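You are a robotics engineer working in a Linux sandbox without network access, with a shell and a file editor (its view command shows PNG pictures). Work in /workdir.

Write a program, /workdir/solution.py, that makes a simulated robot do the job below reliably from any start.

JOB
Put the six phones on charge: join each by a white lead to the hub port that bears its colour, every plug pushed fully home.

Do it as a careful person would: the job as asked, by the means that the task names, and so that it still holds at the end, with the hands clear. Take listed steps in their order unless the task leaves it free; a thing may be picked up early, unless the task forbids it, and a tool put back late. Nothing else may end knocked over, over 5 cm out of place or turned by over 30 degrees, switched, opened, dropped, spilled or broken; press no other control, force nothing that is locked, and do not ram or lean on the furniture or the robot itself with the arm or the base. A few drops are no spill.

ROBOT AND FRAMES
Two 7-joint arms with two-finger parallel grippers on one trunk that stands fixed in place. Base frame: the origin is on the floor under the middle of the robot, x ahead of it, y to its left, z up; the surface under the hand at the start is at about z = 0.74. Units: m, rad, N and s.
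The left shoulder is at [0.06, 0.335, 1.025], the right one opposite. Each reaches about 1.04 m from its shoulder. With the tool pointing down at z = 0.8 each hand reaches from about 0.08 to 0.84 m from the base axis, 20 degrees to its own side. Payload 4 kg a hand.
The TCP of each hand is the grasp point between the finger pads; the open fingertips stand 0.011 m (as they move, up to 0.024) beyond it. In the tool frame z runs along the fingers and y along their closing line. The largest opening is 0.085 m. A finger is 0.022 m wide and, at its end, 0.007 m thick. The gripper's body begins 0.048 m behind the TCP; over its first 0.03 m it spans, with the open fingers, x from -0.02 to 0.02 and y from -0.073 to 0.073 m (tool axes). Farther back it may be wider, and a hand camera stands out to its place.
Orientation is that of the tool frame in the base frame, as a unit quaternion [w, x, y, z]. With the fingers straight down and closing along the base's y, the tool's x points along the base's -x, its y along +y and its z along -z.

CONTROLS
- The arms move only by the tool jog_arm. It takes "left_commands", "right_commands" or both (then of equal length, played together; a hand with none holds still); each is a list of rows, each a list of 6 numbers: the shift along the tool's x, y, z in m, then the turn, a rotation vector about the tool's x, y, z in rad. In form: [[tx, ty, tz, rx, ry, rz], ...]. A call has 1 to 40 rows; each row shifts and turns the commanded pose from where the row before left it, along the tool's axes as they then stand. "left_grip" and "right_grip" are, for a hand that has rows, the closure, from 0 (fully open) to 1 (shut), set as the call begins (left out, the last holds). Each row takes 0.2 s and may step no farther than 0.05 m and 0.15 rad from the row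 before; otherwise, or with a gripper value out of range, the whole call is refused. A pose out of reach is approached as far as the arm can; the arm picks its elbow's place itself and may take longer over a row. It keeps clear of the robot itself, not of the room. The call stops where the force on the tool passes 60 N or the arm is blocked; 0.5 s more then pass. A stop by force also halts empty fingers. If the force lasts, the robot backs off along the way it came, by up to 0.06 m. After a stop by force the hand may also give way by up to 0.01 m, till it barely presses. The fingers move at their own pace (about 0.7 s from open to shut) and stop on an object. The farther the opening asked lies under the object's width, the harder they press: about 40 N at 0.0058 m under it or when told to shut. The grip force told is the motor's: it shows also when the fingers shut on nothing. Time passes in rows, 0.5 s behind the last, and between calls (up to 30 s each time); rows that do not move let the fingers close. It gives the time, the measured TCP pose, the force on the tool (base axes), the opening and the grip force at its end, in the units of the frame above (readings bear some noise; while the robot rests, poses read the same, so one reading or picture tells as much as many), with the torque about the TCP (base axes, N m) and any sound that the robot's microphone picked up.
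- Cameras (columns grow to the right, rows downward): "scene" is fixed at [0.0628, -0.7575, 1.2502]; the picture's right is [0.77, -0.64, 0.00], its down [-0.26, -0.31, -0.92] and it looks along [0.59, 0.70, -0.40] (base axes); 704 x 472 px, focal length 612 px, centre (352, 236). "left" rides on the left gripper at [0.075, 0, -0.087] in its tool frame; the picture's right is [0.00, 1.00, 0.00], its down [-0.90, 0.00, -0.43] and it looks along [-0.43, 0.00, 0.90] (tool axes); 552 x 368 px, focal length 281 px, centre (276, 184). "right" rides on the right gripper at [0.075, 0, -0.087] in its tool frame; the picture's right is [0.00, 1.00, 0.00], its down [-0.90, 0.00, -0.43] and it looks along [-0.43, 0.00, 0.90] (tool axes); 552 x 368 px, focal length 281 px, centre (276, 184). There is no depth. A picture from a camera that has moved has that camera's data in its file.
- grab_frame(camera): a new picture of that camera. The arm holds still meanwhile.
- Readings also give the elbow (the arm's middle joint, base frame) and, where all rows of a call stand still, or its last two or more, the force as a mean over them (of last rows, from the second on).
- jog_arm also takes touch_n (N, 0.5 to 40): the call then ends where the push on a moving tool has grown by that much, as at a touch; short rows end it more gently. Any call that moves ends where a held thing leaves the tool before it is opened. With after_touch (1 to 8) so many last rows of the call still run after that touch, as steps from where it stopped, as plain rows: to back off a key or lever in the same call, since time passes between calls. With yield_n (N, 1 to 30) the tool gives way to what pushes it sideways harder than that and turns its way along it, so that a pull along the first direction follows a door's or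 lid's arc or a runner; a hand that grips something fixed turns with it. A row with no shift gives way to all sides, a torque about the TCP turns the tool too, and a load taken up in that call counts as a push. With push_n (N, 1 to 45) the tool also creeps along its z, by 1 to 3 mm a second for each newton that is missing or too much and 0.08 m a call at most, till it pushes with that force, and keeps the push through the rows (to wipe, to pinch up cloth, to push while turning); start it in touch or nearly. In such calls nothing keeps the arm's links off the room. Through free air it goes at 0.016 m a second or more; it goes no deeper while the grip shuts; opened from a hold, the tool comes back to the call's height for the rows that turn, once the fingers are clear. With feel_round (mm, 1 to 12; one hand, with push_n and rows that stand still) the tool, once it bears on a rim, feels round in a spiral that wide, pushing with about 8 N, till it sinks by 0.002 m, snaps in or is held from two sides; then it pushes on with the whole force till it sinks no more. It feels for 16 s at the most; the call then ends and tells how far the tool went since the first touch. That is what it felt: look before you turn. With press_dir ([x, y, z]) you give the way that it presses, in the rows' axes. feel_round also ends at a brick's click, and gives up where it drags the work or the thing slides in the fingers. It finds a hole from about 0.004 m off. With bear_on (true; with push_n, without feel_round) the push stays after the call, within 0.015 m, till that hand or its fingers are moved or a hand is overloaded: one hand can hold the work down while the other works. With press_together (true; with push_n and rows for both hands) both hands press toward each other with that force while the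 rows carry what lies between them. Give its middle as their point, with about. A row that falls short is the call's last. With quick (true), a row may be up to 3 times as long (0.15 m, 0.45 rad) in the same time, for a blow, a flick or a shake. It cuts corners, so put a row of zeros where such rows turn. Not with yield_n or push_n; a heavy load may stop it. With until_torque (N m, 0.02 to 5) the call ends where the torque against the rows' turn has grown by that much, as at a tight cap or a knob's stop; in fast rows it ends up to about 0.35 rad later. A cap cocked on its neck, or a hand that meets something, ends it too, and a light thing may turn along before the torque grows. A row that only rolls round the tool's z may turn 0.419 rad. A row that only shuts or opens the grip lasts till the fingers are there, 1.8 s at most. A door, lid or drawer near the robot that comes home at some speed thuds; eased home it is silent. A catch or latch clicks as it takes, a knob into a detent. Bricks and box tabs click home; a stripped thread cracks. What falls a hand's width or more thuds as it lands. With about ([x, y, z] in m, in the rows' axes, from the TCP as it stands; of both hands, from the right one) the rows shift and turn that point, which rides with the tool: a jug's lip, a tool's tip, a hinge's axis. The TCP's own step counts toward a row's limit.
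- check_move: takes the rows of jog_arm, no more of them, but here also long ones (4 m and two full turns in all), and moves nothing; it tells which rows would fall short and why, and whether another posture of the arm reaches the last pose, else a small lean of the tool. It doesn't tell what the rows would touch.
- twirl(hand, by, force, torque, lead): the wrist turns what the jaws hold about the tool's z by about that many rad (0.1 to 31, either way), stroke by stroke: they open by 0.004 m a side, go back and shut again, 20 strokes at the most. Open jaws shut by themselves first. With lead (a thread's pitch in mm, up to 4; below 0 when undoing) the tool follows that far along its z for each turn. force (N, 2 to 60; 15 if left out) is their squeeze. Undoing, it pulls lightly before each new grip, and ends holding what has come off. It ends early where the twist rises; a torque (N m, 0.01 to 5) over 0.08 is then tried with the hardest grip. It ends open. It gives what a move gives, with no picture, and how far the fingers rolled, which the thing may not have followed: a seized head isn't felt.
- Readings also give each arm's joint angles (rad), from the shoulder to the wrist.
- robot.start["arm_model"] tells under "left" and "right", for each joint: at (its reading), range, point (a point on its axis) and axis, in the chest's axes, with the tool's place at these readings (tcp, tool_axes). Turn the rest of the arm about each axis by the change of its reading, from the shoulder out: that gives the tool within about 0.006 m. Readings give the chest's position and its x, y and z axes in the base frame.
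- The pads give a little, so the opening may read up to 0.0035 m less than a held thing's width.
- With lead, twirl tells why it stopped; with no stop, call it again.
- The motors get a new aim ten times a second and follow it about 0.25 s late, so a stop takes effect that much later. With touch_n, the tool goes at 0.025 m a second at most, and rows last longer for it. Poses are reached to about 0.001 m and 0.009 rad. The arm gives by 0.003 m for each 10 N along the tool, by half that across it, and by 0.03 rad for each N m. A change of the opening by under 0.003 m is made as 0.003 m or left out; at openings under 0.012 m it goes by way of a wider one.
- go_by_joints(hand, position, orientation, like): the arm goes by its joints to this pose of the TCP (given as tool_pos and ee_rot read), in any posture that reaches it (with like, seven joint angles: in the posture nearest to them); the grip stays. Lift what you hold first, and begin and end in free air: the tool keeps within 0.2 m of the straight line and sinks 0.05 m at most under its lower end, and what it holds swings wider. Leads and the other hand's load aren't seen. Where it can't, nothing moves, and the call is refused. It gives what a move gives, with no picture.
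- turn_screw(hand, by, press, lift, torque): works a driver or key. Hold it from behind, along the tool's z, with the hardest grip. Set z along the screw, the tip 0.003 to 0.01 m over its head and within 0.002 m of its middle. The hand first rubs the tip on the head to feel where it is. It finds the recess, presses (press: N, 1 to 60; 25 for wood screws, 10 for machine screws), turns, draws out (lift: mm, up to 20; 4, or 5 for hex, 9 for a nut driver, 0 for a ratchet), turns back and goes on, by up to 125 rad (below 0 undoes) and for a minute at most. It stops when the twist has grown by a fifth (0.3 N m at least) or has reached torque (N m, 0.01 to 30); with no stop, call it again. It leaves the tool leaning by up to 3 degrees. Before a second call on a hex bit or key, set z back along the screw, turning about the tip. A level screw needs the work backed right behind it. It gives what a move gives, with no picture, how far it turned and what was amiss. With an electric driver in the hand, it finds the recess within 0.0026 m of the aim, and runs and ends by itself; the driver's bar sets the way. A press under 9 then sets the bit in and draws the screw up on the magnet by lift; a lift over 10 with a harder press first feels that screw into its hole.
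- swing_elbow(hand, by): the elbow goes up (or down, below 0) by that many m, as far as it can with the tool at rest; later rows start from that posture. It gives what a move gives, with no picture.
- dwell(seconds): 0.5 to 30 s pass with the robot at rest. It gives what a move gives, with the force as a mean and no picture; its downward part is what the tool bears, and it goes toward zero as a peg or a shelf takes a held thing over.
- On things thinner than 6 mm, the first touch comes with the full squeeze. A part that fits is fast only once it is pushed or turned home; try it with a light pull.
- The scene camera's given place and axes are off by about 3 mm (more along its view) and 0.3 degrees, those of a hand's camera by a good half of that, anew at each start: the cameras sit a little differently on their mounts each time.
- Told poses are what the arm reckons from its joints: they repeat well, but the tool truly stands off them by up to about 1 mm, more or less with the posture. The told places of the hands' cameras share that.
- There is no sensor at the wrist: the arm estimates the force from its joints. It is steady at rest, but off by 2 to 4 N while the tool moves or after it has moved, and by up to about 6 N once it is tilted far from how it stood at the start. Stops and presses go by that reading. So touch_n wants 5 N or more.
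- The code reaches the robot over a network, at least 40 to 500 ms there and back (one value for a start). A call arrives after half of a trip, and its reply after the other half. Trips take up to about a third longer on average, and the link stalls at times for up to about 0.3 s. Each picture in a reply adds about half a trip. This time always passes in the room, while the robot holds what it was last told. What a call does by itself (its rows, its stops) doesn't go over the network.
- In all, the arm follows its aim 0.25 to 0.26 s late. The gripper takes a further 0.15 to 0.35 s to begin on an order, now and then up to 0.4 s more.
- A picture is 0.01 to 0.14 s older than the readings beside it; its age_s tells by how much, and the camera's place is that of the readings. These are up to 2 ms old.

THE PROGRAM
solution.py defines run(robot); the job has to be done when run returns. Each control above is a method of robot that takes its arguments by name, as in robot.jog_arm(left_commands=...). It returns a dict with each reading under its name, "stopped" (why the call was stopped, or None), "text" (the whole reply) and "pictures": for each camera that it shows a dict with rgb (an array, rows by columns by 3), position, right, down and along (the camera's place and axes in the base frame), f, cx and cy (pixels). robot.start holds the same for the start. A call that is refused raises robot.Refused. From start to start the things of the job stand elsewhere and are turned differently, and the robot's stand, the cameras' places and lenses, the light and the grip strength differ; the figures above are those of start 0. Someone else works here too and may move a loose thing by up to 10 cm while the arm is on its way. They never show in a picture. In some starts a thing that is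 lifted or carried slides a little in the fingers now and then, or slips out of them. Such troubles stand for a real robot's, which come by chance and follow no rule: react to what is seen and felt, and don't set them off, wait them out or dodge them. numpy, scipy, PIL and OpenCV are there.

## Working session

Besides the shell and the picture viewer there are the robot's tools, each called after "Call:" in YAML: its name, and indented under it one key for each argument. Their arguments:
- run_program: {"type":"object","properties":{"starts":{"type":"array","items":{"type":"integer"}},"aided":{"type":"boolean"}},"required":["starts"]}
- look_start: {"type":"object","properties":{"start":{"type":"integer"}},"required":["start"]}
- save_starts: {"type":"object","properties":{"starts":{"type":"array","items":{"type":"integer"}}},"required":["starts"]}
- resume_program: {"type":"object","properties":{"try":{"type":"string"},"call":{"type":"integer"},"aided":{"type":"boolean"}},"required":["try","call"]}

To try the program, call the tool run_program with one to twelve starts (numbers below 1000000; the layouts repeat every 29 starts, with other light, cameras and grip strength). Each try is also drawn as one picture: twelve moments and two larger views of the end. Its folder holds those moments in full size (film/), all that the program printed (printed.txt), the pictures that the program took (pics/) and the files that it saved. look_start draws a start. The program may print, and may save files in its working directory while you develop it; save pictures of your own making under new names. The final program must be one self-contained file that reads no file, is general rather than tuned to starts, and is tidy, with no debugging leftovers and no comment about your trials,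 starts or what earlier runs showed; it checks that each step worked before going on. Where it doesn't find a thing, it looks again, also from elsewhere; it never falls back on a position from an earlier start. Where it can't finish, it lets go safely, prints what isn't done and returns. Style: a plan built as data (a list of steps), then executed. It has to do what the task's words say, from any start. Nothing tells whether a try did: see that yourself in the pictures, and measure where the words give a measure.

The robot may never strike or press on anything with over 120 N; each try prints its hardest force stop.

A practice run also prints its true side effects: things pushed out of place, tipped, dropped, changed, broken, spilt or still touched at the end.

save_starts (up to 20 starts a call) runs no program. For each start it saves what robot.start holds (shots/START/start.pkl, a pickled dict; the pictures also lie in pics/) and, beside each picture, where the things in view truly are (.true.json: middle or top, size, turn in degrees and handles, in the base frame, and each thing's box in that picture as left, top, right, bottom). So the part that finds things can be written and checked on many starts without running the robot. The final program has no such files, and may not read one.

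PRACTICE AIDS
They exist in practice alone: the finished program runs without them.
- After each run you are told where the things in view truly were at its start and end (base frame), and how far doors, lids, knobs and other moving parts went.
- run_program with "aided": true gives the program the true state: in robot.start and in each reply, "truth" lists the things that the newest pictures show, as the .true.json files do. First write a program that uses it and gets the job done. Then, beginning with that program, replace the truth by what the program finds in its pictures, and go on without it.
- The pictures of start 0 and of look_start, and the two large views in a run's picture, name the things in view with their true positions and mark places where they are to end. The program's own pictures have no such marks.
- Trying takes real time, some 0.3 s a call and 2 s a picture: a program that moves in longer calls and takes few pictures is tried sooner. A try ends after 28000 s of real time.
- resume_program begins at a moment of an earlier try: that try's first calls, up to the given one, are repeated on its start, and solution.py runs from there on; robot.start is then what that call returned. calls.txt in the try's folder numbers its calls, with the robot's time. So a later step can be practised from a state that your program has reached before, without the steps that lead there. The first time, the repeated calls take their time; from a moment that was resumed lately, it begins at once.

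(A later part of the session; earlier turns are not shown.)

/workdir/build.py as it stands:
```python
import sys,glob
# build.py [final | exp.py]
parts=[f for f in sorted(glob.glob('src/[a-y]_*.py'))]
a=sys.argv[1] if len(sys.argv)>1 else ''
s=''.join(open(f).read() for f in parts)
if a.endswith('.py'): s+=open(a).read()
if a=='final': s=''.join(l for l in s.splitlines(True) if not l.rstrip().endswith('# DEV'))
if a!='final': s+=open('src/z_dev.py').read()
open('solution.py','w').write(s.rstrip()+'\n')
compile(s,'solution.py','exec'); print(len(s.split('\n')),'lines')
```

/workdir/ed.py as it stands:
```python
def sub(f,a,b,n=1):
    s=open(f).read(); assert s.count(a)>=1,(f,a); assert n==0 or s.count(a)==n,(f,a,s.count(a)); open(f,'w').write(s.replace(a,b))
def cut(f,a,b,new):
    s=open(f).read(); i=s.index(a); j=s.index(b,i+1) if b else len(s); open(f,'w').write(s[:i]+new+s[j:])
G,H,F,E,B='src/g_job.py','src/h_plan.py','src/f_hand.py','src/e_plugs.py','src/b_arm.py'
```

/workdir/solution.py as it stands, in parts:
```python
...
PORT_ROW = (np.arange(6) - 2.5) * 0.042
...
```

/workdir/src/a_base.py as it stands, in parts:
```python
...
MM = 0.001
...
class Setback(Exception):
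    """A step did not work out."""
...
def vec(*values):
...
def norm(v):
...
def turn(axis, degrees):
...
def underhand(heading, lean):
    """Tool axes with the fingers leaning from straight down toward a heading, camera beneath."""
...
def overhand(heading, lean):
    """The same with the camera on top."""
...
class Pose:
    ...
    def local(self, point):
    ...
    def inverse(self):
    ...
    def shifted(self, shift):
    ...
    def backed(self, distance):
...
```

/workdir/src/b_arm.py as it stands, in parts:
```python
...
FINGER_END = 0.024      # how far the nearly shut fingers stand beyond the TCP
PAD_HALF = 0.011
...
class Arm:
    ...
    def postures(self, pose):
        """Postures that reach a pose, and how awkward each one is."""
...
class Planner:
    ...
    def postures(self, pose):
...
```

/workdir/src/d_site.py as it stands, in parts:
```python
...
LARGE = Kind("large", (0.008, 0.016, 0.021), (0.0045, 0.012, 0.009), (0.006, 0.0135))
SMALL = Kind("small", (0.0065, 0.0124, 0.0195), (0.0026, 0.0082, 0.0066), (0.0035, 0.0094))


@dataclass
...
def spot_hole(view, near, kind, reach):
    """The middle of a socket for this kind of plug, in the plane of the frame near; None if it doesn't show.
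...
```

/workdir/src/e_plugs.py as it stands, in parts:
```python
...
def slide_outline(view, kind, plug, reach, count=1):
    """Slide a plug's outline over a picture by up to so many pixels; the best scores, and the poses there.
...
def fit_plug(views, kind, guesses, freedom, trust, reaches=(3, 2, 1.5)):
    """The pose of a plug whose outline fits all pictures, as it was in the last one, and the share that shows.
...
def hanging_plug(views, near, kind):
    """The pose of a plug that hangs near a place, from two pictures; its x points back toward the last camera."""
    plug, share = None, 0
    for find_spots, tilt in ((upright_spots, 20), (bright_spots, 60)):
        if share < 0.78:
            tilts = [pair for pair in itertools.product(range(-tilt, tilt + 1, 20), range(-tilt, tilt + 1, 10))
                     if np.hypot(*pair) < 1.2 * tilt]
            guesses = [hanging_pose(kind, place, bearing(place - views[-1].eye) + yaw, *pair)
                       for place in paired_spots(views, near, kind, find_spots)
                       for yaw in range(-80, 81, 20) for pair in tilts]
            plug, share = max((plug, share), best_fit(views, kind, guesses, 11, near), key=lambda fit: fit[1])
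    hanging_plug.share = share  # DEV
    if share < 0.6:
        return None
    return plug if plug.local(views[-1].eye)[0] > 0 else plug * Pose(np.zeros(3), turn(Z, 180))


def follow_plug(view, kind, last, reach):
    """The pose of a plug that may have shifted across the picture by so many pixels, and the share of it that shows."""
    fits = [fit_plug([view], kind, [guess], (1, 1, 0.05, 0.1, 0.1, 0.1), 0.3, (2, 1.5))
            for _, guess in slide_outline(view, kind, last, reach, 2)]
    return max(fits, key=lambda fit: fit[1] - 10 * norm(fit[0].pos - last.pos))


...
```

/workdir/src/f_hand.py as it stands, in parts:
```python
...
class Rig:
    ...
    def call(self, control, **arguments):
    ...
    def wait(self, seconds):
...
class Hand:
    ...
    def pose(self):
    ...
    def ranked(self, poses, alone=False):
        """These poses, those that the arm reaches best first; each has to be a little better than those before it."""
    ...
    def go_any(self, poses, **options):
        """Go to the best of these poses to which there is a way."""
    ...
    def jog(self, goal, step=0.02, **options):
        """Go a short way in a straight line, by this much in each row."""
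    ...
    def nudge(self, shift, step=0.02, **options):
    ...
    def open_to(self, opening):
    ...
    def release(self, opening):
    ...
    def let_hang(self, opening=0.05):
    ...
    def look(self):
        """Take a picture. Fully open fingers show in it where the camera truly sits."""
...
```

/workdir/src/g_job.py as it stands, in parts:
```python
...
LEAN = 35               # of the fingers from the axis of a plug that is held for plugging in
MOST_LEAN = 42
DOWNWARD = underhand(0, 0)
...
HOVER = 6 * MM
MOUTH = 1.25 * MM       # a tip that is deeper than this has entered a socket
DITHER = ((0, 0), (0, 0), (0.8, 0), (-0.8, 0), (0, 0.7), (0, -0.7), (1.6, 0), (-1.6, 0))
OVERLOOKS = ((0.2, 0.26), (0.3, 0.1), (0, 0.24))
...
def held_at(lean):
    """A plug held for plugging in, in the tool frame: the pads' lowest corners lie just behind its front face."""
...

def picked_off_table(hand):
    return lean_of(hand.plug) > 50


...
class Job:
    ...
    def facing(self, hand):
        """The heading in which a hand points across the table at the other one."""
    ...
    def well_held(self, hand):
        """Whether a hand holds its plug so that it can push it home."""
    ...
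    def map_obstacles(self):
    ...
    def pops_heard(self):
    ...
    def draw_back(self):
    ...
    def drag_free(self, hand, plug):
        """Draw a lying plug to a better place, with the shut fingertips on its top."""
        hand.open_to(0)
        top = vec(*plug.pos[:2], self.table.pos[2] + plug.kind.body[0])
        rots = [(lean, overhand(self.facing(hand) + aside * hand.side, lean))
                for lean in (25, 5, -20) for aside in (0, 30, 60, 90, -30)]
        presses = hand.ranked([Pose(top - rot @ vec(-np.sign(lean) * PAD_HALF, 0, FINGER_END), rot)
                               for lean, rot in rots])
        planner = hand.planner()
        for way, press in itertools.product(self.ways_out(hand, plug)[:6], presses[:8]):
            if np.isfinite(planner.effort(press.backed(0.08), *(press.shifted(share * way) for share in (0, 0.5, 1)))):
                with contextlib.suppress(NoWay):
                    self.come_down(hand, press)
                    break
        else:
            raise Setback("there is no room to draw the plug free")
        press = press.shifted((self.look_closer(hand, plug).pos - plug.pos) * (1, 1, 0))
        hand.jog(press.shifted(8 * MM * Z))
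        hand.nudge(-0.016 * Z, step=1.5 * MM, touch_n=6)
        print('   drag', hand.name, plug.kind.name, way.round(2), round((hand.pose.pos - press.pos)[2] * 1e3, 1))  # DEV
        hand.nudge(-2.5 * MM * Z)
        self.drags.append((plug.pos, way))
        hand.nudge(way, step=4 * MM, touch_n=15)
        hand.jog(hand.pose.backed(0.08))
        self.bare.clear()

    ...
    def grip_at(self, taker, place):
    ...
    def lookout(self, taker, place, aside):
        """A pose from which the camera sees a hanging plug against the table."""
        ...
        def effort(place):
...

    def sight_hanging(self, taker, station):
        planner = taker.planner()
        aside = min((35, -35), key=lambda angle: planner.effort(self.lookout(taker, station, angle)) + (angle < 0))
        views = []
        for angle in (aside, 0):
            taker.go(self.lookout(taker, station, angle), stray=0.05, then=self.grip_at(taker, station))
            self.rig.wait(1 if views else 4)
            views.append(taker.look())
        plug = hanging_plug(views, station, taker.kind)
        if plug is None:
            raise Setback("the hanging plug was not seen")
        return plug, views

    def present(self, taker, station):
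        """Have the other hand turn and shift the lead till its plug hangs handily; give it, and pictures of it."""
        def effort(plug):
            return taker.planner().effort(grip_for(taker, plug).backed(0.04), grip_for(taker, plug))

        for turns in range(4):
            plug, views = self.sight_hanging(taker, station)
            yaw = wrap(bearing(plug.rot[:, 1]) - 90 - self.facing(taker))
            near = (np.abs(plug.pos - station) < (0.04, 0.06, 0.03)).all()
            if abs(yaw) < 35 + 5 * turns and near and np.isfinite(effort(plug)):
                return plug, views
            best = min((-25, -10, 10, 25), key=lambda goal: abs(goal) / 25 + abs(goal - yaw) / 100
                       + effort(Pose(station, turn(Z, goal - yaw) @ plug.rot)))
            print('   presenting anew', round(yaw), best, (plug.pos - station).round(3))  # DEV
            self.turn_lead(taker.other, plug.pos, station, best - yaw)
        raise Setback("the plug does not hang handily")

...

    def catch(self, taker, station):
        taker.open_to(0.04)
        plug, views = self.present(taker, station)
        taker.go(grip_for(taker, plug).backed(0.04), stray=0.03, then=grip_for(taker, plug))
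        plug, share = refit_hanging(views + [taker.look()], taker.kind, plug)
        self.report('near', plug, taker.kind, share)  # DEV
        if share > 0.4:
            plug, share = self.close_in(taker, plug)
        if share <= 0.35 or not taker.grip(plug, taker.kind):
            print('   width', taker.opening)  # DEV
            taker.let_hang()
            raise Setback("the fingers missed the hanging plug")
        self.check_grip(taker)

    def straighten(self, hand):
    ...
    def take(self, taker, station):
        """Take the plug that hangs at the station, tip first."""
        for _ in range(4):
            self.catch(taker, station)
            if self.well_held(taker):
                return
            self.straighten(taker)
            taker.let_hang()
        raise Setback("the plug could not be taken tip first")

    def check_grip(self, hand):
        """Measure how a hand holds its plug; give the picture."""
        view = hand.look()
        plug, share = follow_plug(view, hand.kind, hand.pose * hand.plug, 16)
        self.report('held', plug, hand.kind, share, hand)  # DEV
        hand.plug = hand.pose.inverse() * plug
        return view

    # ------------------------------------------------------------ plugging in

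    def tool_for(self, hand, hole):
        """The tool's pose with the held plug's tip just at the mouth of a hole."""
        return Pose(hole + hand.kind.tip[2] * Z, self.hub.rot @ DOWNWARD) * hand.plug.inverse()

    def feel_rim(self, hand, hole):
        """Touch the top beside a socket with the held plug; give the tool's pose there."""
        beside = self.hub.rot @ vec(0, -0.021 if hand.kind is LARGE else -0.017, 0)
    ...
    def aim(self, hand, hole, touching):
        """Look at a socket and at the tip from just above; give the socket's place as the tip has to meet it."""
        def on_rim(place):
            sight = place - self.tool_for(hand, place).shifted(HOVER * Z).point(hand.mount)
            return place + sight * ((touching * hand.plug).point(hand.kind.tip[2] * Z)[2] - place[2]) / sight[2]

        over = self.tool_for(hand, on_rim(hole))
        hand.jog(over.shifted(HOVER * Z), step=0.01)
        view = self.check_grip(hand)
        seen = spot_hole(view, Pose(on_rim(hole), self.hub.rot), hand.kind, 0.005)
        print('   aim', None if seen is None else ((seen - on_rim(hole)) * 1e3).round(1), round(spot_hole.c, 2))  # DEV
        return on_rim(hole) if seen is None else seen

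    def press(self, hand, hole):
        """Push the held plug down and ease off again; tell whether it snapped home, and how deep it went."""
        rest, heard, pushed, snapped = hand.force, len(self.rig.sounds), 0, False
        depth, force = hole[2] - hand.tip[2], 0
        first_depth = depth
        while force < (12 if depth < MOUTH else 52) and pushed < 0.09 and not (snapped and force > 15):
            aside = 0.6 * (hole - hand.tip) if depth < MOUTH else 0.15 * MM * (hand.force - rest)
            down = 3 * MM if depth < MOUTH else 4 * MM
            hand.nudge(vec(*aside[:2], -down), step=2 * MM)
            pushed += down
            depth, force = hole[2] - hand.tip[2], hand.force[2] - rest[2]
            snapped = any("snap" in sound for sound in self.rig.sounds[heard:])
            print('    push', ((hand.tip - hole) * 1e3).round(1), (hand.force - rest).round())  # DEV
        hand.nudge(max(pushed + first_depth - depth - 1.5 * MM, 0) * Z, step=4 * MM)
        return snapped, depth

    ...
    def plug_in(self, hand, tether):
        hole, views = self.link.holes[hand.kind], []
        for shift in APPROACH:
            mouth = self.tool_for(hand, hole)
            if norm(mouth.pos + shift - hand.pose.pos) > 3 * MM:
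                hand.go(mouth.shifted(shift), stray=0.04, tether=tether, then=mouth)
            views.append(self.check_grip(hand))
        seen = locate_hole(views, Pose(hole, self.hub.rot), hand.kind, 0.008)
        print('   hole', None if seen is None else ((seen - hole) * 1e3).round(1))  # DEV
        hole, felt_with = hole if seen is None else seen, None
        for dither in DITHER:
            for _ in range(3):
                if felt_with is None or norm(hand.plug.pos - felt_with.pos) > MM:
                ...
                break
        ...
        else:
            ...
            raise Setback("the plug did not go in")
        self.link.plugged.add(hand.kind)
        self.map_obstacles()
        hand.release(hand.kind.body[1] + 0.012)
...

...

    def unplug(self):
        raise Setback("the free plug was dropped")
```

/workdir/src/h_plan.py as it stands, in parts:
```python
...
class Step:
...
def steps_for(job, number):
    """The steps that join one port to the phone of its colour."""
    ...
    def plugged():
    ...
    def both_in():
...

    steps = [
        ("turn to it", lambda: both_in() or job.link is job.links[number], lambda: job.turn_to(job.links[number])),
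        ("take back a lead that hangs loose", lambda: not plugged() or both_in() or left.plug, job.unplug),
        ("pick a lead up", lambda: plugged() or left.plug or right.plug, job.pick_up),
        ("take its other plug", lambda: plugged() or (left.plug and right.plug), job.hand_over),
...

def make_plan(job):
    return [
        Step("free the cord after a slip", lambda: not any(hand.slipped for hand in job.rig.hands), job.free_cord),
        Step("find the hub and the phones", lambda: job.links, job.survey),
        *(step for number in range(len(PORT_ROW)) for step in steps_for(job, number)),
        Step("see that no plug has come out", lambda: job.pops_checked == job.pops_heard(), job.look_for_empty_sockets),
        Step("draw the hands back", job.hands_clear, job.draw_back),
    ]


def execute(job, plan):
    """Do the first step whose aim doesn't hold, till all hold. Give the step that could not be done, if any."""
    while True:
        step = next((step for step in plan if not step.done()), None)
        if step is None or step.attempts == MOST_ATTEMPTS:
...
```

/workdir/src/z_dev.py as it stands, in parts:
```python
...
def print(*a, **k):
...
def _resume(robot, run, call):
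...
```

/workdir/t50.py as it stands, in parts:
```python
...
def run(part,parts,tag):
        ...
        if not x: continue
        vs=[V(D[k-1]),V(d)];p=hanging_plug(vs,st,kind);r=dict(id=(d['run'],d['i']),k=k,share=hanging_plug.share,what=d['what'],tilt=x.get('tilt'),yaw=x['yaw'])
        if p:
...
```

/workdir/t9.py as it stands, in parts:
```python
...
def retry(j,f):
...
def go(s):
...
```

View /workdir/v/m1.png

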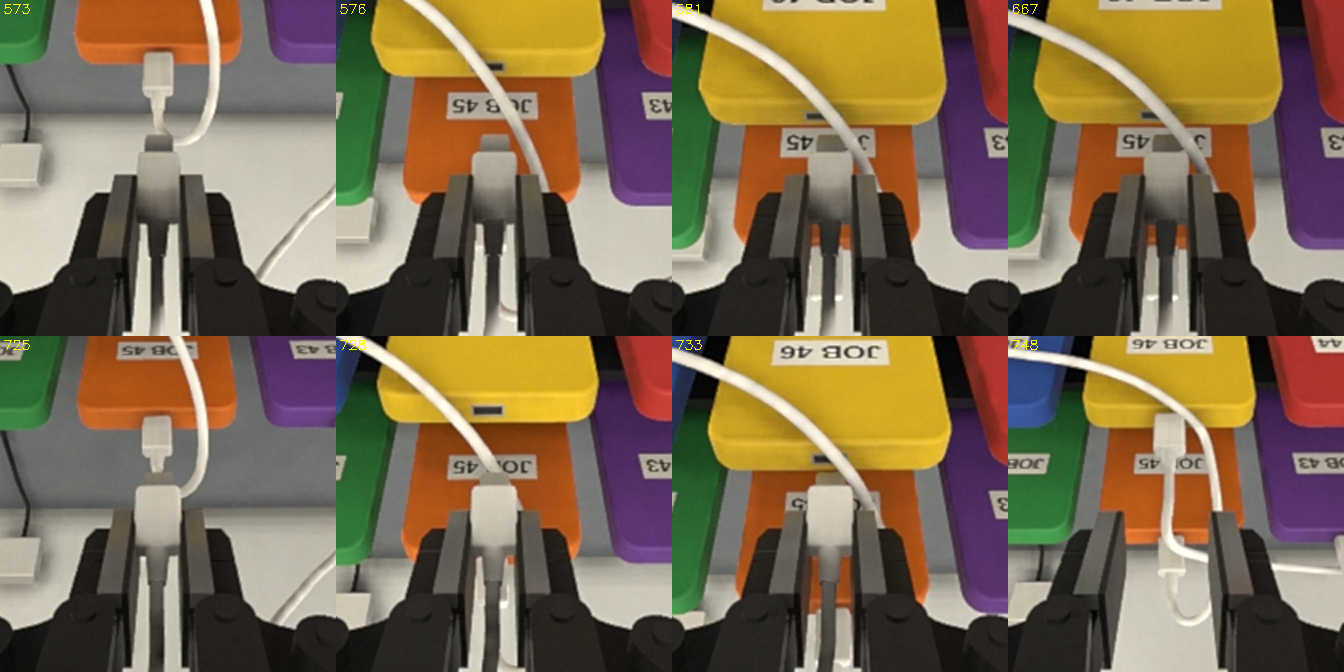

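```bash
cd /workdir && export OMP_NUM_THREADS=1 OPENBLAS_NUM_THREADS=1 && python3 - <<'EOF'
from ed import *
# hanging plug: give the share, look again in place
sub(E,'''    """The pose of a plug that hangs near a place, from two pictures; its x points back toward the last camera."""''',
'''    """The pose of a plug that hangs near a place, from two pictures, and the share of it that shows.

    Its x points back toward the last camera."""''')
sub(E,'''    if share < 0.6:
        return None
    return plug if plug.local(views[-1].eye)[0] > 0 else plug * Pose(np.zeros(3), turn(Z, 180))
''','''    if plug and plug.local(views[-1].eye)[0] < 0:
        plug = plug * Pose(np.zeros(3), turn(Z, 180))
    return plug, share
''')
cut(G,'    def sight_hanging','    def present','''    def sight_hanging(self, taker, station):
        """Look at a hanging plug from two sides; again if the pictures don't agree, as it may still have swung."""
        planner = taker.planner()
        aside = min((35, -35), key=lambda angle: planner.effort(self.lookout(taker, station, angle)) + (angle < 0))
        for enough in (0.68, 0.6):
            views = []
            for angle in (aside, 0):
                taker.go(self.lookout(taker, station, angle), stray=0.05, then=self.grip_at(taker, station))
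                self.rig.wait(1 if views else 4)
                views.append(taker.look())
            plug, share = hanging_plug(views, station, taker.kind)
            if share > enough:
                return plug, views
            print('   again', round(share, 2))  # DEV
        raise Setback("the hanging plug was not seen")

''')
sub(E,'''    fits = [fit_plug([view], kind, [guess], (1, 1, 0.05, 0.1, 0.1, 0.1), 0.3, (2, 1.5))
            for _, guess in slide_outline(view, kind, last, reach, 2)]
''','''    guesses = [last] + [guess for _, guess in slide_outline(view, kind, last, reach, 2)]
    fits = [fit_plug([view], kind, [guess], (1, 1, 0.05, 0.1, 0.1, 0.1), 0.3, (2, 1.5)) for guess in guesses]
''')
# doubtful first grip
sub(G,'''            raise Setback("the fingers missed the hanging plug")
        self.check_grip(taker)
''','''            raise Setback("the fingers missed the hanging plug")
        return self.check_grip(taker, taker.look())
''')
sub(G,'''        """Take the plug that hangs at the station, tip first."""
        for _ in range(4):
            self.catch(taker, station)
            if self.well_held(taker):
''','''        """Take the plug that hangs at the station, tip first; anew if it doesn't look as it should in the fingers."""
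        for enough in (0.48, 0.42, 0, 0):
            if self.catch(taker, station) > enough and self.well_held(taker):
''')
sub(G,'''    def catch(self, taker, station):
''','''    def catch(self, taker, station):
        """Shut the fingers on the plug that hangs at the station; give the share of it that shows then."""
''')
cut(G,'    def check_grip','    # ------------------------------------------------------------ plugging in','''    def check_grip(self, hand, view):
        """Measure in a picture how a hand holds its plug; give the share of it that shows."""
        plug, share = follow_plug(view, hand.kind, hand.pose * hand.plug, 16)
        self.report('held', plug, hand.kind, share, hand)  # DEV
        hand.plug = hand.pose.inverse() * plug
        return share

''')
sub(G,'''            views.append(self.check_grip(hand))
''','''            views.append(hand.look())
            self.check_grip(hand, views[-1])
''')
cut(G,'''        over = self.tool_for(hand, on_rim(hole))''','    def press(','''        for shift in PEEKS:
            hand.jog(self.tool_for(hand, on_rim(hole)).shifted(self.hub.rot @ shift), step=0.01)
            view = hand.look()
            self.check_grip(hand, view)
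            seen = spot_hole(view, Pose(on_rim(hole), self.hub.rot), hand.kind, 0.005)
            print('   aim', None if seen is None else ((seen - on_rim(hole)) * 1e3).round(1), round(spot_hole.c, 2))  # DEV
            if seen is not None:
                return seen
        return on_rim(hole)

''')
sub(G,'''        """Look at a socket and at the tip from just above; give the socket's place as the tip has to meet it."""''',
'''        """Look at a socket and at the tip from just above, or from aside where a cord hides it.

        Gives the socket's place as the tip has to meet it."""''')
sub(G,'''MOUTH = 1.25''','''PEEKS = ((0, 0, HOVER), (0, -0.025, 0.018), (0, 0, 0.04), (0, -0.04, 0.04), (0, 0.02, 0.045))
MOUTH = 1.25''')
sub(G,'(1.6, 0), (-1.6, 0))','(1.6, 0), (-1.6, 0), (0, 1.6), (0, -1.6))')
sub(G,'''        self.link.plugged.add(hand.kind)
''','''        self.link.holes[hand.kind] = hole
        self.link.plugged.add(hand.kind)
''')
# fingertips
sub(G,'''def picked_off_table''','''def fingertips_on(place, rot):
    """The pose, with these tool axes, in which the lowest edge of the shut fingers is at a place."""
    return Pose(place - rot @ vec(-np.sign(rot[2, 0]) * PAD_HALF, 0, FINGER_END), rot)


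def picked_off_table''')
cut(G,'''        rots = [(lean, overhand(self.facing(hand) + aside''','        planner = hand.planner()\n        for way','''        presses = hand.ranked([fingertips_on(top, overhand(self.facing(hand) + aside * hand.side, lean))
                               for lean in (25, 5, -20) for aside in (0, 30, 60, 90, -30)])
''')
cut(G,'    def unplug(self)',None,'''    # ------------------------------------------------------------ taking a lead back

    def hold_phone_down(self):
        """Press the phone into its rack with the left fingertips, beside its plug."""
        hand = self.rig.left
        hand.open_to(0)
        top = self.link.holes[SMALL] + 0.03 * self.hub.rot[:, 1]
        presses = [fingertips_on(top + 0.01 * Z, axes(self.facing(hand), lean))
                   for axes, lean in ((overhand, 30), (underhand, 30), (overhand, 40), (overhand, 50))]
        presses = [press for press in presses if len(hand.arm.postures(press.shifted(-0.02 * Z))[0])] or presses
        hand.go_any([press.backed(0.08) for press in presses])
        hand.jog(hand.pose.backed(-0.08), step=0.01)
        felt = hand.nudge(-0.016 * Z, step=1.5 * MM, touch_n=8)["stopped"]
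        if not felt or abs(hand.pose.pos[2] - fingertips_on(top, hand.pose.rot).pos[2]) > 4 * MM:
            raise Setback("the top of the phone was not felt")
        hand.nudge(-8 * MM * Z, step=2 * MM)

    def pull_out(self, hand, plug, kind, grip):
        """Take a seated plug and pull it out of its socket."""
        hand.jog(grip, step=0.01)
        if not hand.grip(plug, kind):
            raise Setback("the fingers missed the seated plug")
        pops = self.pops_heard()
        hand.nudge(0.025 * Z, step=2 * MM)
        if self.pops_heard() == pops and norm(hand.force) > 10:
            hand.jog(grip, step=2 * MM)
            hand.release(kind.body[1] + 0.012)
            raise Setback("the plug did not come out")
        hand.doubtful = True
        self.link.plugged.clear()
        self.map_obstacles()

    def unplug(self):
        """Pull out the one plug of a lead whose other plug can't be put in, so as to begin with it anew.

        The hub is screwed down. A phone has to be held, and its plug is taken by its flat faces to leave room."""
        left, right = self.rig.hands
        if left.plug:
            left.let_hang(0.03)
        self.draw_back()
        if LARGE in self.link.plugged:
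            hand, kind, plug = left, LARGE, Pose(self.link.holes[LARGE], self.hub.rot @ DOWNWARD)
            grip = plug * held_at(min(LEAN, left.most_lean)).inverse()
        else:
            hand, kind, plug = right, SMALL_FLAT, Pose(self.link.holes[SMALL], underhand(self.facing(right), 0))
            grip = plug.shifted(-6 * MM * self.hub.rot[:, 1]) * held_at(MOST_LEAN).inverse()
        hand.open_to(kind.body[1] + 0.014)
        hand.go(grip.backed(0.08), then=grip)
        try:
            if hand is right:
                self.hold_phone_down()
            self.pull_out(hand, plug, kind, grip)
        finally:
            for free in (hand.other, hand):
                if not free.plug:
                    free.let_hang(0.022)
''')
sub('src/d_site.py','''(0.0035, 0.0094))
''','''(0.0035, 0.0094))
SMALL_FLAT = replace(SMALL, body=(0.0124, 0.0065, 0.0195))      # the same, taken by its flat faces
''')
sub(H,'''        ("take back a lead that hangs loose", lambda: not plugged() or both_in() or left.plug, job.unplug),
''','''        ("take back a lead that is left half done", lambda: len(plugged()) != 1 or ready_for_hub(), job.unplug),
''')
sub(H,'''    steps = [
''','''    def ready_for_hub():
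        return plugged() == {SMALL} and job.well_held(left)

    steps = [
''')
s=open('src/z_dev.py').read()
open('src/z_dev.py','w').write(s)
s=open('t50.py').read().replace("p=hanging_plug(vs,st,kind);","p,sh=hanging_plug(vs,st,kind);p=p if sh>.6 else None;");open('t50.py','w').write(s)
EOF
python3 build.py && cat t9.py && cat mock.py | head -120
```

```text
2061 lines
from mock import *
import traceback
from multiprocessing import Pool
def retry(j,f):
    for j.attempt in range(4):
        try: f();j.attempt=0;return
        except NoWay as e:
            builtins.print('  retry',f.__name__,e)
            if j.attempt==3: raise
class Blank:
    def flatten(s,sheet,im): return np.zeros(sheet.shape,np.float32)
_wo=Job.ways_out
def ways_out(s,h,p):
    dev.whiteness=lambda v,h:np.zeros(1);w=_wo(s,h,replace(p,view=Blank()));s.way=w[0] if w else 0;builtins.print('  drag',s.table.local(p.pos).round(2),w[:1]);return w
Job.ways_out=ways_out
def one(start,verbose,colours):
    H=stub_site(start);r=Mock(start,verbose);j=Job(r);L,R=j.rig.hands
    P=true_plugs(start)
    dev.lying_plugs=lambda v,a,hx,hy,hid:[p for p in P if (np.abs(a.local(p.pos)[:2])<(hx,hy)).all()]
    dev.hanging_plug=lambda v,near,k:Pose(near,underhand(j.facing(L if k is LARGE else R),0))
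    dev.follow_plug=lambda v,k,last,f:(last,1);dev.refit_hanging=lambda v,k,last:(last,1)
    dev.spot_hole=lambda v,near,k,r:near.pos;dev.spot_hole.c=1
    Job.report=lambda *a:None;Job.push_home=lambda s,h,m:(h.jog(s.tool_for(h,m).shifted(-.007*Z)),True)[1]
    Job.feel_rim=lambda s,h,m:s.tool_for(h,m)
    dev.print=lambda *a,**k:None
    j.survey();dev.whiteness=lambda v,h:None
    for n,colour in enumerate(colours):
        j.turn_to(j.links[n]);side=1 if n<3 else -1;kind=LARGE if n<3 else SMALL
        mine=[p for p in true_plugs(start) if p.kind is kind and side*H.local(p.pos)[1]>0]
        P[:]=[mine[n%3] if n%3<len(mine) else Sighting(None,kind,H.point([.12+.06*(n%3),(.36-.08*(n%3))*side,-.037]),0,.9,0)];j.bare.clear()
        
        for _ in range(2):
            if not (L.plug or R.plug): j.pick_up();j.tried=[];P[0].pos=P[0].pos+getattr(j,'way',0)
            j.way=0
        if n%3==0 and 'lay' in sys.argv:
            h=L if n<3 else R;j.lay_out(h);P[:]=[Sighting(None,kind,H.point([-.05,.3*side,-.037]),180,.9,0)];j.pick_up();j.tried=[]
        j.hand_over()
        if n%3==1 and 'lay' in sys.argv:
            h=R if n<3 else L;p=h.pose*h.plug;q=p.turned(turn(p.rot[:,1],0),p.pos);h.plug=held_at(55);j.straighten(h);j.let_hang(h);j.take(h,j.station_for(h))
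        if 'slip' in sys.argv:
            j.grip_anew()
            if n%3: j.cross_over({L:Pose(H.point([.05,H.local(j.links[n].holes[SMALL])[1]+.24,.24]),underhand(-60,35)),R:j.tool_for(R,j.links[n].holes[SMALL]).shifted(vec(.02,0,.085))})
            (L,R)[n%2].plug=None;j.hand_over()
            if n==5: j.let_go();break
        if not (j.well_held(L) and j.well_held(R)): retry(j,j.grip_anew)
        retry(j,j.plug_phone);retry(j,j.plug_hub)
    j.draw_back();assert j.hands_clear()
    return r.t,r.n
def go(s):
    t=time.time()
    try: builtins.print(s,STAND[s],one(s,'v' in sys.argv,'purple red orange yellow green blue'.split()),round(time.time()-t),flush=True)
    except Setback as e: builtins.print(s,STAND[s],e,[f'{f.name}:{f.lineno}' for f in traceback.extract_tb(e.__traceback__)][2:-1],flush=True)
if __name__=='__main__':
    with Pool(2) as P: P.map(go,[int(a) for a in sys.argv[1:] if a.isdigit()] or list(STAND),1)
"""kinematic mock: no contact, no pictures"""
from dev import *
import dev,builtins
class Mock:
    class Refused(Exception): pass
    def __init__(s,start,verbose=False):
        d=pickle.load(open(f'/workdir/shots/{start}/start.pkl','rb'));s.start={k:v for k,v in d.items() if k!='pictures'};s.st=dict(s.start);s.v=verbose
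        s.arm={h:Arm(d['arm_model'][h],np.array(d['chest position'])) for h in('left','right')};s.t=0;s.n=0;s.minmargin=9
    def set(s,h,q):
        p,R=s.arm[h].chain(q[None])[:2];x,y,z,w=Rotation.from_matrix(R[0]).as_quat()
        s.st.update({h+'_joint angles':q.tolist(),h+'_tool_pos':p[0].tolist(),h+'_ee_rot':[w,x,y,z],'t':round(s.t,1),'stopped':None,'text':''});return dict(s.st)
    def go_by_joints(s,hand,position,orientation,like):
        q=np.array(like);dq=np.abs(q-s.st[hand+'_joint angles']);s.t+=.9+dq.max()/.35;s.n+=1
        if s.v:
            f=sys._getframe(3)
            while f.f_code.co_name in('go','go_first','carry','look_down','go_together','go_any','_travel','follow'): f=f.f_back
            print(f'{f.f_code.co_name:10s}',hand[0],np.round(position,2),q.round(2),'dq',dq.max().round(2),'J',dq.argmax()+1)
        return s.set(hand,q)
    def jog_arm(s,**k):
        h='left' if 'left_commands' in k else 'right';q=np.array(s.st[h+'_joint angles']);P=toolpose(s.st,h);A=s.arm[h]
        for r in k[h+'_commands']:
            P=P*Pose(np.array(r[:3]),Rotation.from_rotvec(r[3:]).as_matrix());s.t+=.2
            for _ in range(8):
                m,J=A._miss(q[None],P);q=np.clip(q+J[0].T@np.linalg.solve(J[0]@J[0].T+1e-5*np.eye(6),m[0]),A.low,A.high)
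            if norm(m[0])>(.03 if sys._getframe(3).f_code.co_name=='let_hang' else 1e-3): raise Setback(f'jog fell short {h} {P.pos} {q}')
        s.t+=.7
        if h+'_grip' in k: s.st[h+'_width']=max(.085*(1-k[h+'_grip']),getattr(s,'w',None) or (.016 if h=='left' else .012));s.t+=.6
        return dict(s.set(h,q),stopped='touch' if 'touch_n' in k else None)
    def dwell(s,seconds): s.t+=seconds;return s.set('left',np.array(s.st['left_joint angles']))
    def grab_frame(s,camera): s.t+=.4;return {'pictures':{camera:dict(rgb=np.zeros((4,4,3),np.uint8),right=X,down=Y,along=Z,f=1,cx=1,cy=1)}}
STAND={0:(.522,-.05),1:(.422,-.05),2:(.472,0),3:(.422,.05),4:(.372,-.05),5:(.372,0),7:(.522,-.15),12:(.372,-.15),18:(.422,-.1),27:(.522,-.1),28:(.372,-.1),21:(.422,0),13:(.522,0)}
SOCK=dict(red=(.078,.088,.1147),yellow=(.078,0,.1147),blue=(.078,-.088,.1147),purple=(.14,.088,.1367),orange=(.14,0,.1367),green=(.14,-.088,.1367))
def stub_site(start):
    H=Pose(vec(*STAND[start],.781),np.eye(3))
    dev.find_hub=lambda v:H;dev.measure_hub=lambda v,r:H;dev.find_mount=lambda s,t:CAMERA+0
    dev.find_sockets=lambda v,h:[H.point(p) for p in SOCK.values()]
    dev.read_colours=lambda v,h,s:[Link(c,{LARGE:H.point([0,y,0]),SMALL:H.point(SOCK[c])}) for c,y in zip('blue green yellow orange red purple'.split(),PORT_ROW)][::-1]
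    dev.locate_hole=lambda v,near,k,r:near.pos
    return H
def true_plugs(start):
    out=[]
    for s in range(start,90,29):
        for f in glob.glob(f'/workdir/shots/{s}/pics/*.true.json'):
            d=json.load(open(f));d=d if isinstance(d,list) else d.get('things',d)
            for x in d:
                if 'plug' in x['name'] and all(norm(np.array(x['centre'])-p.pos)>.005 for p in out):
                    out.append(Sighting(None,LARGE if x['name'][0]=='l' else SMALL,np.array(x['centre']),x['yaw']+90,.9,0))
    return out
```

```bash
cd /workdir && export OMP_NUM_THREADS=1 OPENBLAS_NUM_THREADS=1 && python3 - <<'EOF'
from ed import *
sub(G,'''        self.link.holes[hand.kind] = hole
''','')
sub(G,'.pos[2]) > 4 * MM:','.pos[2]) > 6 * MM:')
cut(G,'''        finally:
            for free''',None,'''        finally:
            if hand is right:
                left.jog(left.pose.backed(0.08))
            if not hand.plug:
                hand.let_hang(kind.body[1] + 0.014)
''')
sub(G,'''            hand.jog(grip, step=2 * MM)
            hand.release(kind.body[1] + 0.012)
''','''            hand.jog(grip, step=2 * MM)
            hand.release(kind.body[1] + 0.014)
''')
cut(H,'def make_plan','def execute','''def make_plan(job):
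    hands = job.rig.hands
    return [
        Step("find the hub and the phones", lambda: job.links, job.survey),
        Step("free the cord after a slip", lambda: not any(hand.slipped for hand in hands), job.free_cord),
        Step("see which plug was heard to come out",
             lambda: job.pops_checked == job.pops_heard() or any(hand.plug for hand in hands),
             job.look_for_empty_sockets),
        *(step for number in range(len(PORT_ROW)) for step in steps_for(job, number)),
        Step("draw the hands back", job.hands_clear, job.draw_back),
    ]


''')
s=open('t9.py').read()
s=s.replace("dev.hanging_plug=lambda v,near,k:Pose(near,underhand(j.facing(L if k is LARGE else R),0))","dev.hanging_plug=lambda v,near,k:(Pose(near,underhand(j.facing(L if k is LARGE else R),0)),1)")
s=s.replace("j.let_hang(h)","h.let_hang()").replace("dev.whiteness=lambda v,h:np.zeros(1);","dev.whiteness=lambda v,h:np.zeros(1);dev.darkness=lambda v:0;")
s=s.replace("retry(j,j.plug_phone);retry(j,j.plug_hub)","""retry(j,j.plug_phone)
        if 'un' in sys.argv:
            if n%3==1 and 'hub' in sys.argv: retry(j,j.plug_hub);j.link.plugged={LARGE};j.map_obstacles()
            else: r.w=.0065
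            r.touch=1;retry(j,j.unplug);r.w=r.touch=None;retry(j,j.hand_over);retry(j,j.grip_anew);retry(j,j.plug_phone)
        retry(j,j.plug_hub)""")
open('t9.py','w').write(s)
s=open('mock.py').read()
s=s.replace("        for r in k[h+'_commands']:","        for r in k[h+'_commands'][:7 if getattr(s,'touch',0) and 'touch_n' in k else 99]:")
open('mock.py','w').write(s)
EOF
python3 build.py; time python3 t9.py un hub
```

```text
2064 lines
0 (0.522, -0.05) (np.float64(2293.7380434390125), 680) 30
1 (0.422, -0.05) (np.float64(2667.4813783902164), 754) 34
2 (0.472, 0) (np.float64(2463.1658773588), 731) 34
3 (0.422, 0.05) (np.float64(2774.0320387962297), 785) 43
  drag [0.22 0.1  0.  ] [array([0.04, 0.  , 0.  ])]
5 (0.372, 0) jog fell short left [0.6498 0.1    0.824 ] [ 0.3158  1.5426  0.0219  0.0349 -0.1501  2.042  -0.3725] ['pick_up:1452', 'drag_free:1523', 'jog:1142', 'call:988']
4 (0.372, -0.05) (np.float64(2769.8477546226823), 814) 42
7 (0.522, -0.15) (np.float64(2327.3019017410134), 687) 33
12 (0.372, -0.15) (np.float64(2635.4811176241974), 771) 32
18 (0.422, -0.1) (np.float64(2672.7013213058312), 748) 31
27 (0.522, -0.1) (np.float64(2369.514979878307), 693) 27
28 (0.372, -0.1) (np.float64(2811.296097922984), 815) 38
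21 (0.422, 0) (np.float64(2705.8831873739446), 765) 39
13 (0.522, 0) (np.float64(2368.953334742055), 702) 29
real	3m46.564s
user	7m7.484s
sys	0m0.115s
```

```bash
cd /workdir && grep -E "plug it into the hub|REFUSED" runs/026_start15/dbg.txt runs/026_start18/dbg.txt | cut -c1-110; sed -n '640,644p' runs/026_start15/calls.txt | cut -c1-150; ls exp*.py | tr '\n' ' '
```

```text
runs/026_start15/dbg.txt:[116] > port 1: plug it into the hub 228.2
runs/026_start15/dbg.txt:[262] > port 2: plug it into the hub 478.5
runs/026_start15/dbg.txt:[414] > port 3: plug it into the hub 751.0
runs/026_start15/dbg.txt:[579] > port 4: plug it into the hub 1015.7
runs/026_start15/dbg.txt:[716] > port 5: plug it into the hub 1249.5
runs/026_start15/dbg.txt:[750]    REFUSED go_by_joints it found no way there; nothing moved
runs/026_start15/dbg.txt:[855] > port 6: plug it into the hub 1479.3
runs/026_start18/dbg.txt:[33]    REFUSED go_by_joints it found no way there; nothing moved
runs/026_start18/dbg.txt:[117] > port 1: plug it into the hub 248.8
runs/026_start18/dbg.txt:[185]    REFUSED go_by_joints it found no way there; nothing moved
runs/026_start18/dbg.txt:[269] > port 2: plug it into the hub 563.4
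runs/026_start18/dbg.txt:[342]    REFUSED go_by_joints it found no way there; nothing moved
runs/026_start18/dbg.txt:[427] > port 3: plug it into the hub 890.4
runs/026_start18/dbg.txt:[581] > port 4: plug it into the hub 1181.1
runs/026_start18/dbg.txt:[723] > port 5: plug it into the hub 1464.8
runs/026_start18/dbg.txt:[875] > port 6: plug it into the hub 1737.8
640 1124.9 s jog_arm
641 1127.8 s go_by_joints
642 1131.5 s go_by_joints
643 1136.0 s dwell
644 1136.1 s grab_frame
exp1.py exp2.py exp3.py exp4.py exp5.py exp6.py exp_old.py 
```

```bash
cd /workdir && cat > exp7.py <<'EOF'
_drops = {'orange', 'yellow'}
_plug_hub = Job.plug_hub
def _ph(self):
    if self.link.colour in _drops:
        _drops.discard(self.link.colour); self.rig.left.release(0.04); self.rig.wait(2)
        raise Setback('dropped on purpose')
    _plug_hub(self)
Job.plug_hub = _ph
_make_plan = make_plan
def make_plan(job): return [s for s in _make_plan(job) if not s.name.startswith(('port 5', 'port 6'))]
_pull = Job.pull_out
def _po(self, hand, plug, kind, grip):
    print('   before pull', self.rig.left.force, self.rig.right.force); self.rig.call('grab_frame', camera='scene')
    try: _pull(self, hand, plug, kind, grip)
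    finally: print('   after pull', self.rig.left.force, self.rig.right.force, hand.opening); self.rig.call('grab_frame', camera='scene'); hand.look()
Job.pull_out = _po
_loc = locate_hole
def locate_hole(views, near, kind, reach):
    if len(views) == 3 and reach == .005:
        c = []
        for v in views: spot_hole(v, near, kind, reach); c.append(round(spot_hole.c, 2))
        print('   empty?', kind.name, near.pos.round(3), c)
    return _loc(views, near, kind, reach)
def _setup(robot): return _resume(robot, '026_start15', 414)
EOF
python3 build.py exp7.py
```

```text
2088 lines
```

Call:
resume_program:
  try: "026_start15"
  call: 414
  aided: true

```text
start 15: the program ran to its end; ended at 1508 s after 205 calls; force stops 0; side effects: none; picture: runs/027_start15/film.png
truly, at the start (base frame, m): white charging lead middle [0.443, 0.37, 0.742]; large lead plug middle [0.563, 0.414, 0.744], turned -79.0 degrees; small lead plug middle [0.571, 0.373, 0.743], turned -79.0 degrees; white charging lead middle [0.602, 0.241, 0.742]; large lead plug middle [0.71, 0.203, 0.744], turned -97.0 degrees; small lead plug middle [0.705, 0.161, 0.743], turned -97.0 degrees; white charging lead middle [0.474, 0.24, 0.742]; large lead plug middle [0.601, 0.22, 0.744], turned -109.0 degrees; small lead plug middle [0.587, 0.18, 0.743], turned -109.0 degrees; white charging lead middle [0.46, -0.209, 0.742]; large lead plug middle [0.588, -0.205, 0.744], turned -97.0 degrees; small lead plug middle [0.582, -0.246, 0.743], turned -97.0 degrees; white charging lead middle [0.421, -0.359, 0.742]; large lead plug middle [0.528, -0.287, 0.744], turned -65.0 degrees; small lead plug middle [0.545, -0.325, 0.743], turned -65.0 degrees; white charging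 lead middle [0.585, -0.403, 0.742]
truly, at the end (base frame, m): white charging lead middle [0.596, 0.112, 0.846]; large lead plug middle [0.472, 0.105, 0.793], turned -90.0 degrees; small lead plug middle [0.612, 0.088, 0.929], turned -88.0 degrees; white charging lead middle [0.561, 0.123, 0.842]; large lead plug middle [0.473, 0.063, 0.793], turned -90.0 degrees; small lead plug middle [0.55, 0.088, 0.907], turned -89.0 degrees; white charging lead middle [0.504, -0.113, 0.783]; large lead plug middle [0.589, -0.066, 0.759], turned 104.0 degrees; small lead plug middle [0.423, -0.093, 0.746], turned -149.0 degrees; white charging lead middle [0.46, -0.209, 0.742]; large lead plug middle [0.588, -0.205, 0.744], turned -97.0 degrees; small lead plug middle [0.582, -0.246, 0.743], turned -97.0 degrees; white charging lead middle [0.421, -0.359, 0.742]; large lead plug middle [0.528, -0.287, 0.744], turned -65.0 degrees; small lead plug middle [0.545, -0.325, 0.743], turned -65.0 degrees; white charging lead middle [0.585, -0.403, 0.742]
port 3: plug it into the hub: dropped on purpose
port 3: take back a lead that is left half done: the top of the phone was not felt
port 3: take its other plug: the hanging plug was not seen
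port 3: take its other plug: the hanging plug was not seen
port 3: take its other plug: the hanging plug was not seen
port 3: take its other plug: the hanging plug was not seen
port 3: take its other plug: the hanging plug was not seen
port 3: take its other plug: the hanging plug was not seen
port 3: take its other plug: the hanging plug was not seen
port 3: take its other plug: the hanging plug was not seen
port 3: take its other plug: the hanging plug was not seen
port 3: take its other plug: the hanging plug was not seen
Not done: port 3: take its other plug. Phones that are not on charge: orange, yellow, green, blue.
```

```bash
cd /workdir && export OMP_NUM_THREADS=1 OPENBLAS_NUM_THREADS=1 && head -30 runs/027_start15/dbg.txt | cut -c1-170; python3 t43.py 027_start15 1 50 | grep -v "^ *$" | cut -c1-150 | awk '/^[0-9]/{h=($0~/right/)?"r":"l"; printf "%s |", substr($0,1,60); next} $1==h{print $2,$3,$4,$5,$(NF-4),$(NF-3),$(NF-2),$(NF-1),$NF}'; ls runs/027_start15 runs/027_start15/pics | head -30 | tr '\n' ' '
```

```text
[0] > port 3: turn to it 751.1
[0] > port 3: plug it into the hub 751.1
[1]    heard thud jog_arm 752.3
[2] port 3: plug it into the hub: dropped on purpose
[2] > port 3: take back a lead that is left half done 754.8
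[14] port 3: take back a lead that is left half done: the top of the phone was not felt
[14] > port 3: take back a lead that is left half done 789.8
[23]    before pull [-1.3  0.9  9.2] [ 0.5 -2.2 -0.3]
[27]    heard pop jog_arm 825.4
[27]    after pull [-1.5  1.7  8.8] [ 0.  -1.8 -2.4] 0.0072
[30] > port 3: take its other plug 827.0
[45]    again 0.41
[51]    again 0.41
[51]    unseen 0.41 None
[51] port 3: take its other plug: the hanging plug was not seen
[51] > port 3: take its other plug 886.2
[61]    again 0.54
[67]    again 0.54
[67]    unseen 0.54 None
[67] port 3: take its other plug: the hanging plug was not seen
[67] > port 3: take its other plug 952.3
[77]    again 0.58
[83]    again 0.49
[83]    unseen 0.49 None
[83] port 3: take its other plug: the hanging plug was not seen
[83] > port 3: take its other plug 1016.9
[93]    again 0.45
[99]    again 0.48
[99]    unseen 0.48 None
[99] port 3: take its other plug: the hanging plug was not seen
1 jog_arm {'left_commands': 1, 'left_grip': 0.52941176470588 |[0.5113 0.2394 1.024 ] 0.0397 [ 0. -0. 1.]
2 dwell {'seconds': 2} |[0.5113 0.2394 1.024 ] 0.0397 [ 0. -0. 1.]
3 go_by_joints {'hand': 'left', 'position': [0.472, 0.3, 1.1 |[0.4716 0.2994 1.1025] [-0.33 0.0397 [ 0. 0. -2.]
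4 go_by_joints {'hand': 'right', 'position': [0.519, -0.151, |[ 0.5191 -0.1509 1.0532] 0.0243 [ 3. -1. -0.]
5 go_by_joints {'hand': 'right', 'position': [0.471, -0.3, 1 |[ 0.4717 -0.3 1.1029] 0.0243 [ 1. -1. -2.]
6 jog_arm {'right_commands': 1, 'right_grip': 0.758823529411 |[ 0.4715 -0.2998 1.1029] 0.0203 [ 1. -2. -2.]
7 go_by_joints {'hand': 'right', 'position': [0.612, -0.068, |[ 0.6111 -0.0689 1.0076] 0.0203 [ 0. -2. -0.]
8 jog_arm {'left_commands': 1, 'left_grip': 1.0} |[0.4714 0.3003 1.1027] [-0.33 0.0 [ 0. -0. -2.]
9 go_by_joints {'hand': 'left', 'position': [0.612, 0.072, 1 |[0.6117 0.0717 1.0244] [ ] 0.0 [-1. 2. 0.]
10 jog_arm {'left_commands': 8} |[0.612 0.032 0.9547] [ 1.52] 0.0 [-2. 1. 1.]
11 jog_arm {'left_commands': 11, 'touch_n': 8} |[0.612 0.0313 0.9438] [ 1.55] 0.0 [0. 2. 8.]
12 jog_arm {'left_commands': 4} |[0.6116 0.0716 1.0085] [ 1.52] 0.0 [-0. 0. -2.]
13 jog_arm {'right_commands': 1, 'right_grip': 0.75882352941 |[ 0.6111 -0.0681 1.0074] 0.0203 [ 0. -1. -0.]
14 jog_arm {'right_commands': 5} |[ 0.6116 -0.1084 1.0822] 0.0203 [ 1. -2. -1.]
15 go_by_joints {'hand': 'left', 'position': [0.472, 0.3, 1. |[0.4722 0.2995 1.1035] [-0.31 0.0 [ 1. -0. -2.]
16 go_by_joints {'hand': 'right', 'position': [0.471, -0.3,  |[ 0.4707 -0.3006 1.1032] 0.0203 [ 2. -1. -1.]
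17 jog_arm {'right_commands': 1, 'right_grip': 0.75882352941 |[ 0.4711 -0.3002 1.103 0.0203 [ 2. -1. -1.]
18 go_by_joints {'hand': 'right', 'position': [0.612, -0.068 |[ 0.6115 -0.0678 1.0073] 0.0203 [ 0. -2. 0.]
19 jog_arm {'left_commands': 1, 'left_grip': 1.0} |[0.4723 0.2995 1.1032] [-0.31 0.0 [ 0. 0. -1.]
20 go_by_joints {'hand': 'left', 'position': [0.612, 0.072,  |[0.6118 0.0717 1.024 ] ] 0.0 [0. 1. 0.]
21 jog_arm {'left_commands': 9} |[0.6111 0.0311 0.9545] [ 0.0 [ 1. 1. -1.]
22 jog_arm {'left_commands': 11, 'touch_n': 8} |[0.6123 0.0319 0.9441] [ 1.54] 0.0 [-0. 0. -0.]
23 jog_arm {'left_commands': 5} |[0.6128 0.0318 0.9439] [ 1.55] 0.0 [-1. 1. 9.]
24 grab_frame {'camera': 'scene'} |[0.6128 0.0318 0.9439] [ 1.55] 0.0 [-1. 1. 9.]
25 jog_arm {'right_commands': 8} |[ 0.611 -0.014 0.9474] 0.0203 [ 2. -3. 0.]
26 jog_arm {'right_commands': 1, 'right_grip': 1.0} |[ 0.6115 -0.014 0.9473] 0.0072 [ 4. -2. -0.]
27 jog_arm {'right_commands': 13} |[ 0.6108 -0.014 0.9735] 0.0072 [ 0. -2. -2.]
28 grab_frame {'camera': 'scene'} |[0.6127 0.0311 0.9437] [ 1.55] 0.0 [-2. 2. 9.]
29 grab_frame {'camera': 'right'} |[ 0.6108 -0.014 0.9735] 0.0072 [ 0. -2. -2.]
30 jog_arm {'left_commands': 4} |[0.612 0.0714 1.0054] [ 1.52] 0.0 [-1. 0. -0.]
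31 go_by_joints {'hand': 'left', 'position': [0.472, 0.3, 1. |[0.4716 0.3001 1.1032] [-0.33 -1.16] 0.0 [-0. 0. 0.]
32 go_by_joints {'hand': 'right', 'position': [0.591, 0.001, |[0.5916 0.0005 1.0853] [ 0.0067 [ 0. -2. -3.]
33 go_by_joints {'hand': 'right', 'position': [0.564, -0.019 |[ 0.5641 -0.0184 1.1909] 0.0067 [ 0. -2. -1.]
34 go_by_joints {'hand': 'right', 'position': [0.531, -0.063 |[ 0.531 -0.0639 1.2891] 0.0067 [ 1. -1. -1.]
35 go_by_joints {'hand': 'right', 'position': [0.455, -0.121 |[ 0.4544 -0.1212 1.2637] 0.0067 [ 1. -1. 0.]
36 go_by_joints {'hand': 'right', 'position': [0.372, -0.206 |[ 0.3709 -0.2065 1.2458] 0.0067 [ 1. -1. 0.]
37 go_by_joints {'hand': 'right', 'position': [0.372, -0.206 |[ 0.3712 -0.2061 1.2458] 0.0067 [ 1. -2. 0.]
38 jog_arm {'left_commands': 1, 'left_grip': 0.5294117647058 |[0.4716 0.3 1.1031] [-0.32 0.04 [ 0. 0. -1.]
39 go_by_joints {'hand': 'left', 'position': [0.403, 0.097,  |[0.4026 0.0967 1.0146] [ -1.78] 0.04 [-1. 1. -0.]
40 go_by_joints {'hand': 'left', 'position': [0.334, -0.107, |[ 0.3342 -0.1069 0.9259] 0.04 [ 0. 2. -1.]
41 dwell {'seconds': 4} |[ 0.3342 -0.1067 0.926 0.04 [ 0. 2. -1.]
42 grab_frame {'camera': 'left'} |[ 0.3342 -0.1067 0.926 0.04 [ 0. 2. -1.]
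43 go_by_joints {'hand': 'left', 'position': [0.372, -0.095, |[ 0.372 -0.0948 0.926 ] 0.04 [-1. 0. -0.]
44 dwell {'seconds': 1} |[ 0.3718 -0.0948 0.9258] ] 0.04 [-1. 0. -0.]
45 grab_frame {'camera': 'left'} |[ 0.3718 -0.0948 0.9258] ] 0.04 [-1. 0. -0.]
46 go_by_joints {'hand': 'left', 'position': [0.334, -0.107, |[ 0.3342 -0.1063 0.9255] ] 0.04 [-0. 2. -1.]
47 dwell {'seconds': 4} |[ 0.3341 -0.1064 0.9257] 0.04 [ 0. 2. -1.]
48 grab_frame {'camera': 'left'} |[ 0.3341 -0.1064 0.9257] 0.04 [ 0. 2. -1.]
49 go_by_joints {'hand': 'left', 'position': [0.372, -0.095, |[ 0.3711 -0.0951 0.9258] 0.04 [ 0. 1. -0.]
50 dwell {'seconds': 1} |[ 0.3712 -0.0951 0.9258] 0.04 [ 0. 1. -0.]
runs/027_start15: calls.txt dbg.txt film film.png log.pkl pics printed.txt solution.py state.pkl  runs/027_start15/pics: 463_right.json 463_right.png 488_scene.json 488_scene.png 492_scene.json 492_scene.png 493_right.json 493_right.png 506_left.json 506_left.png 509_left.json 509_left.png 513_left.json 513_left.png 516_left.json 516_left.png 523_left.json 523_left.png 
```

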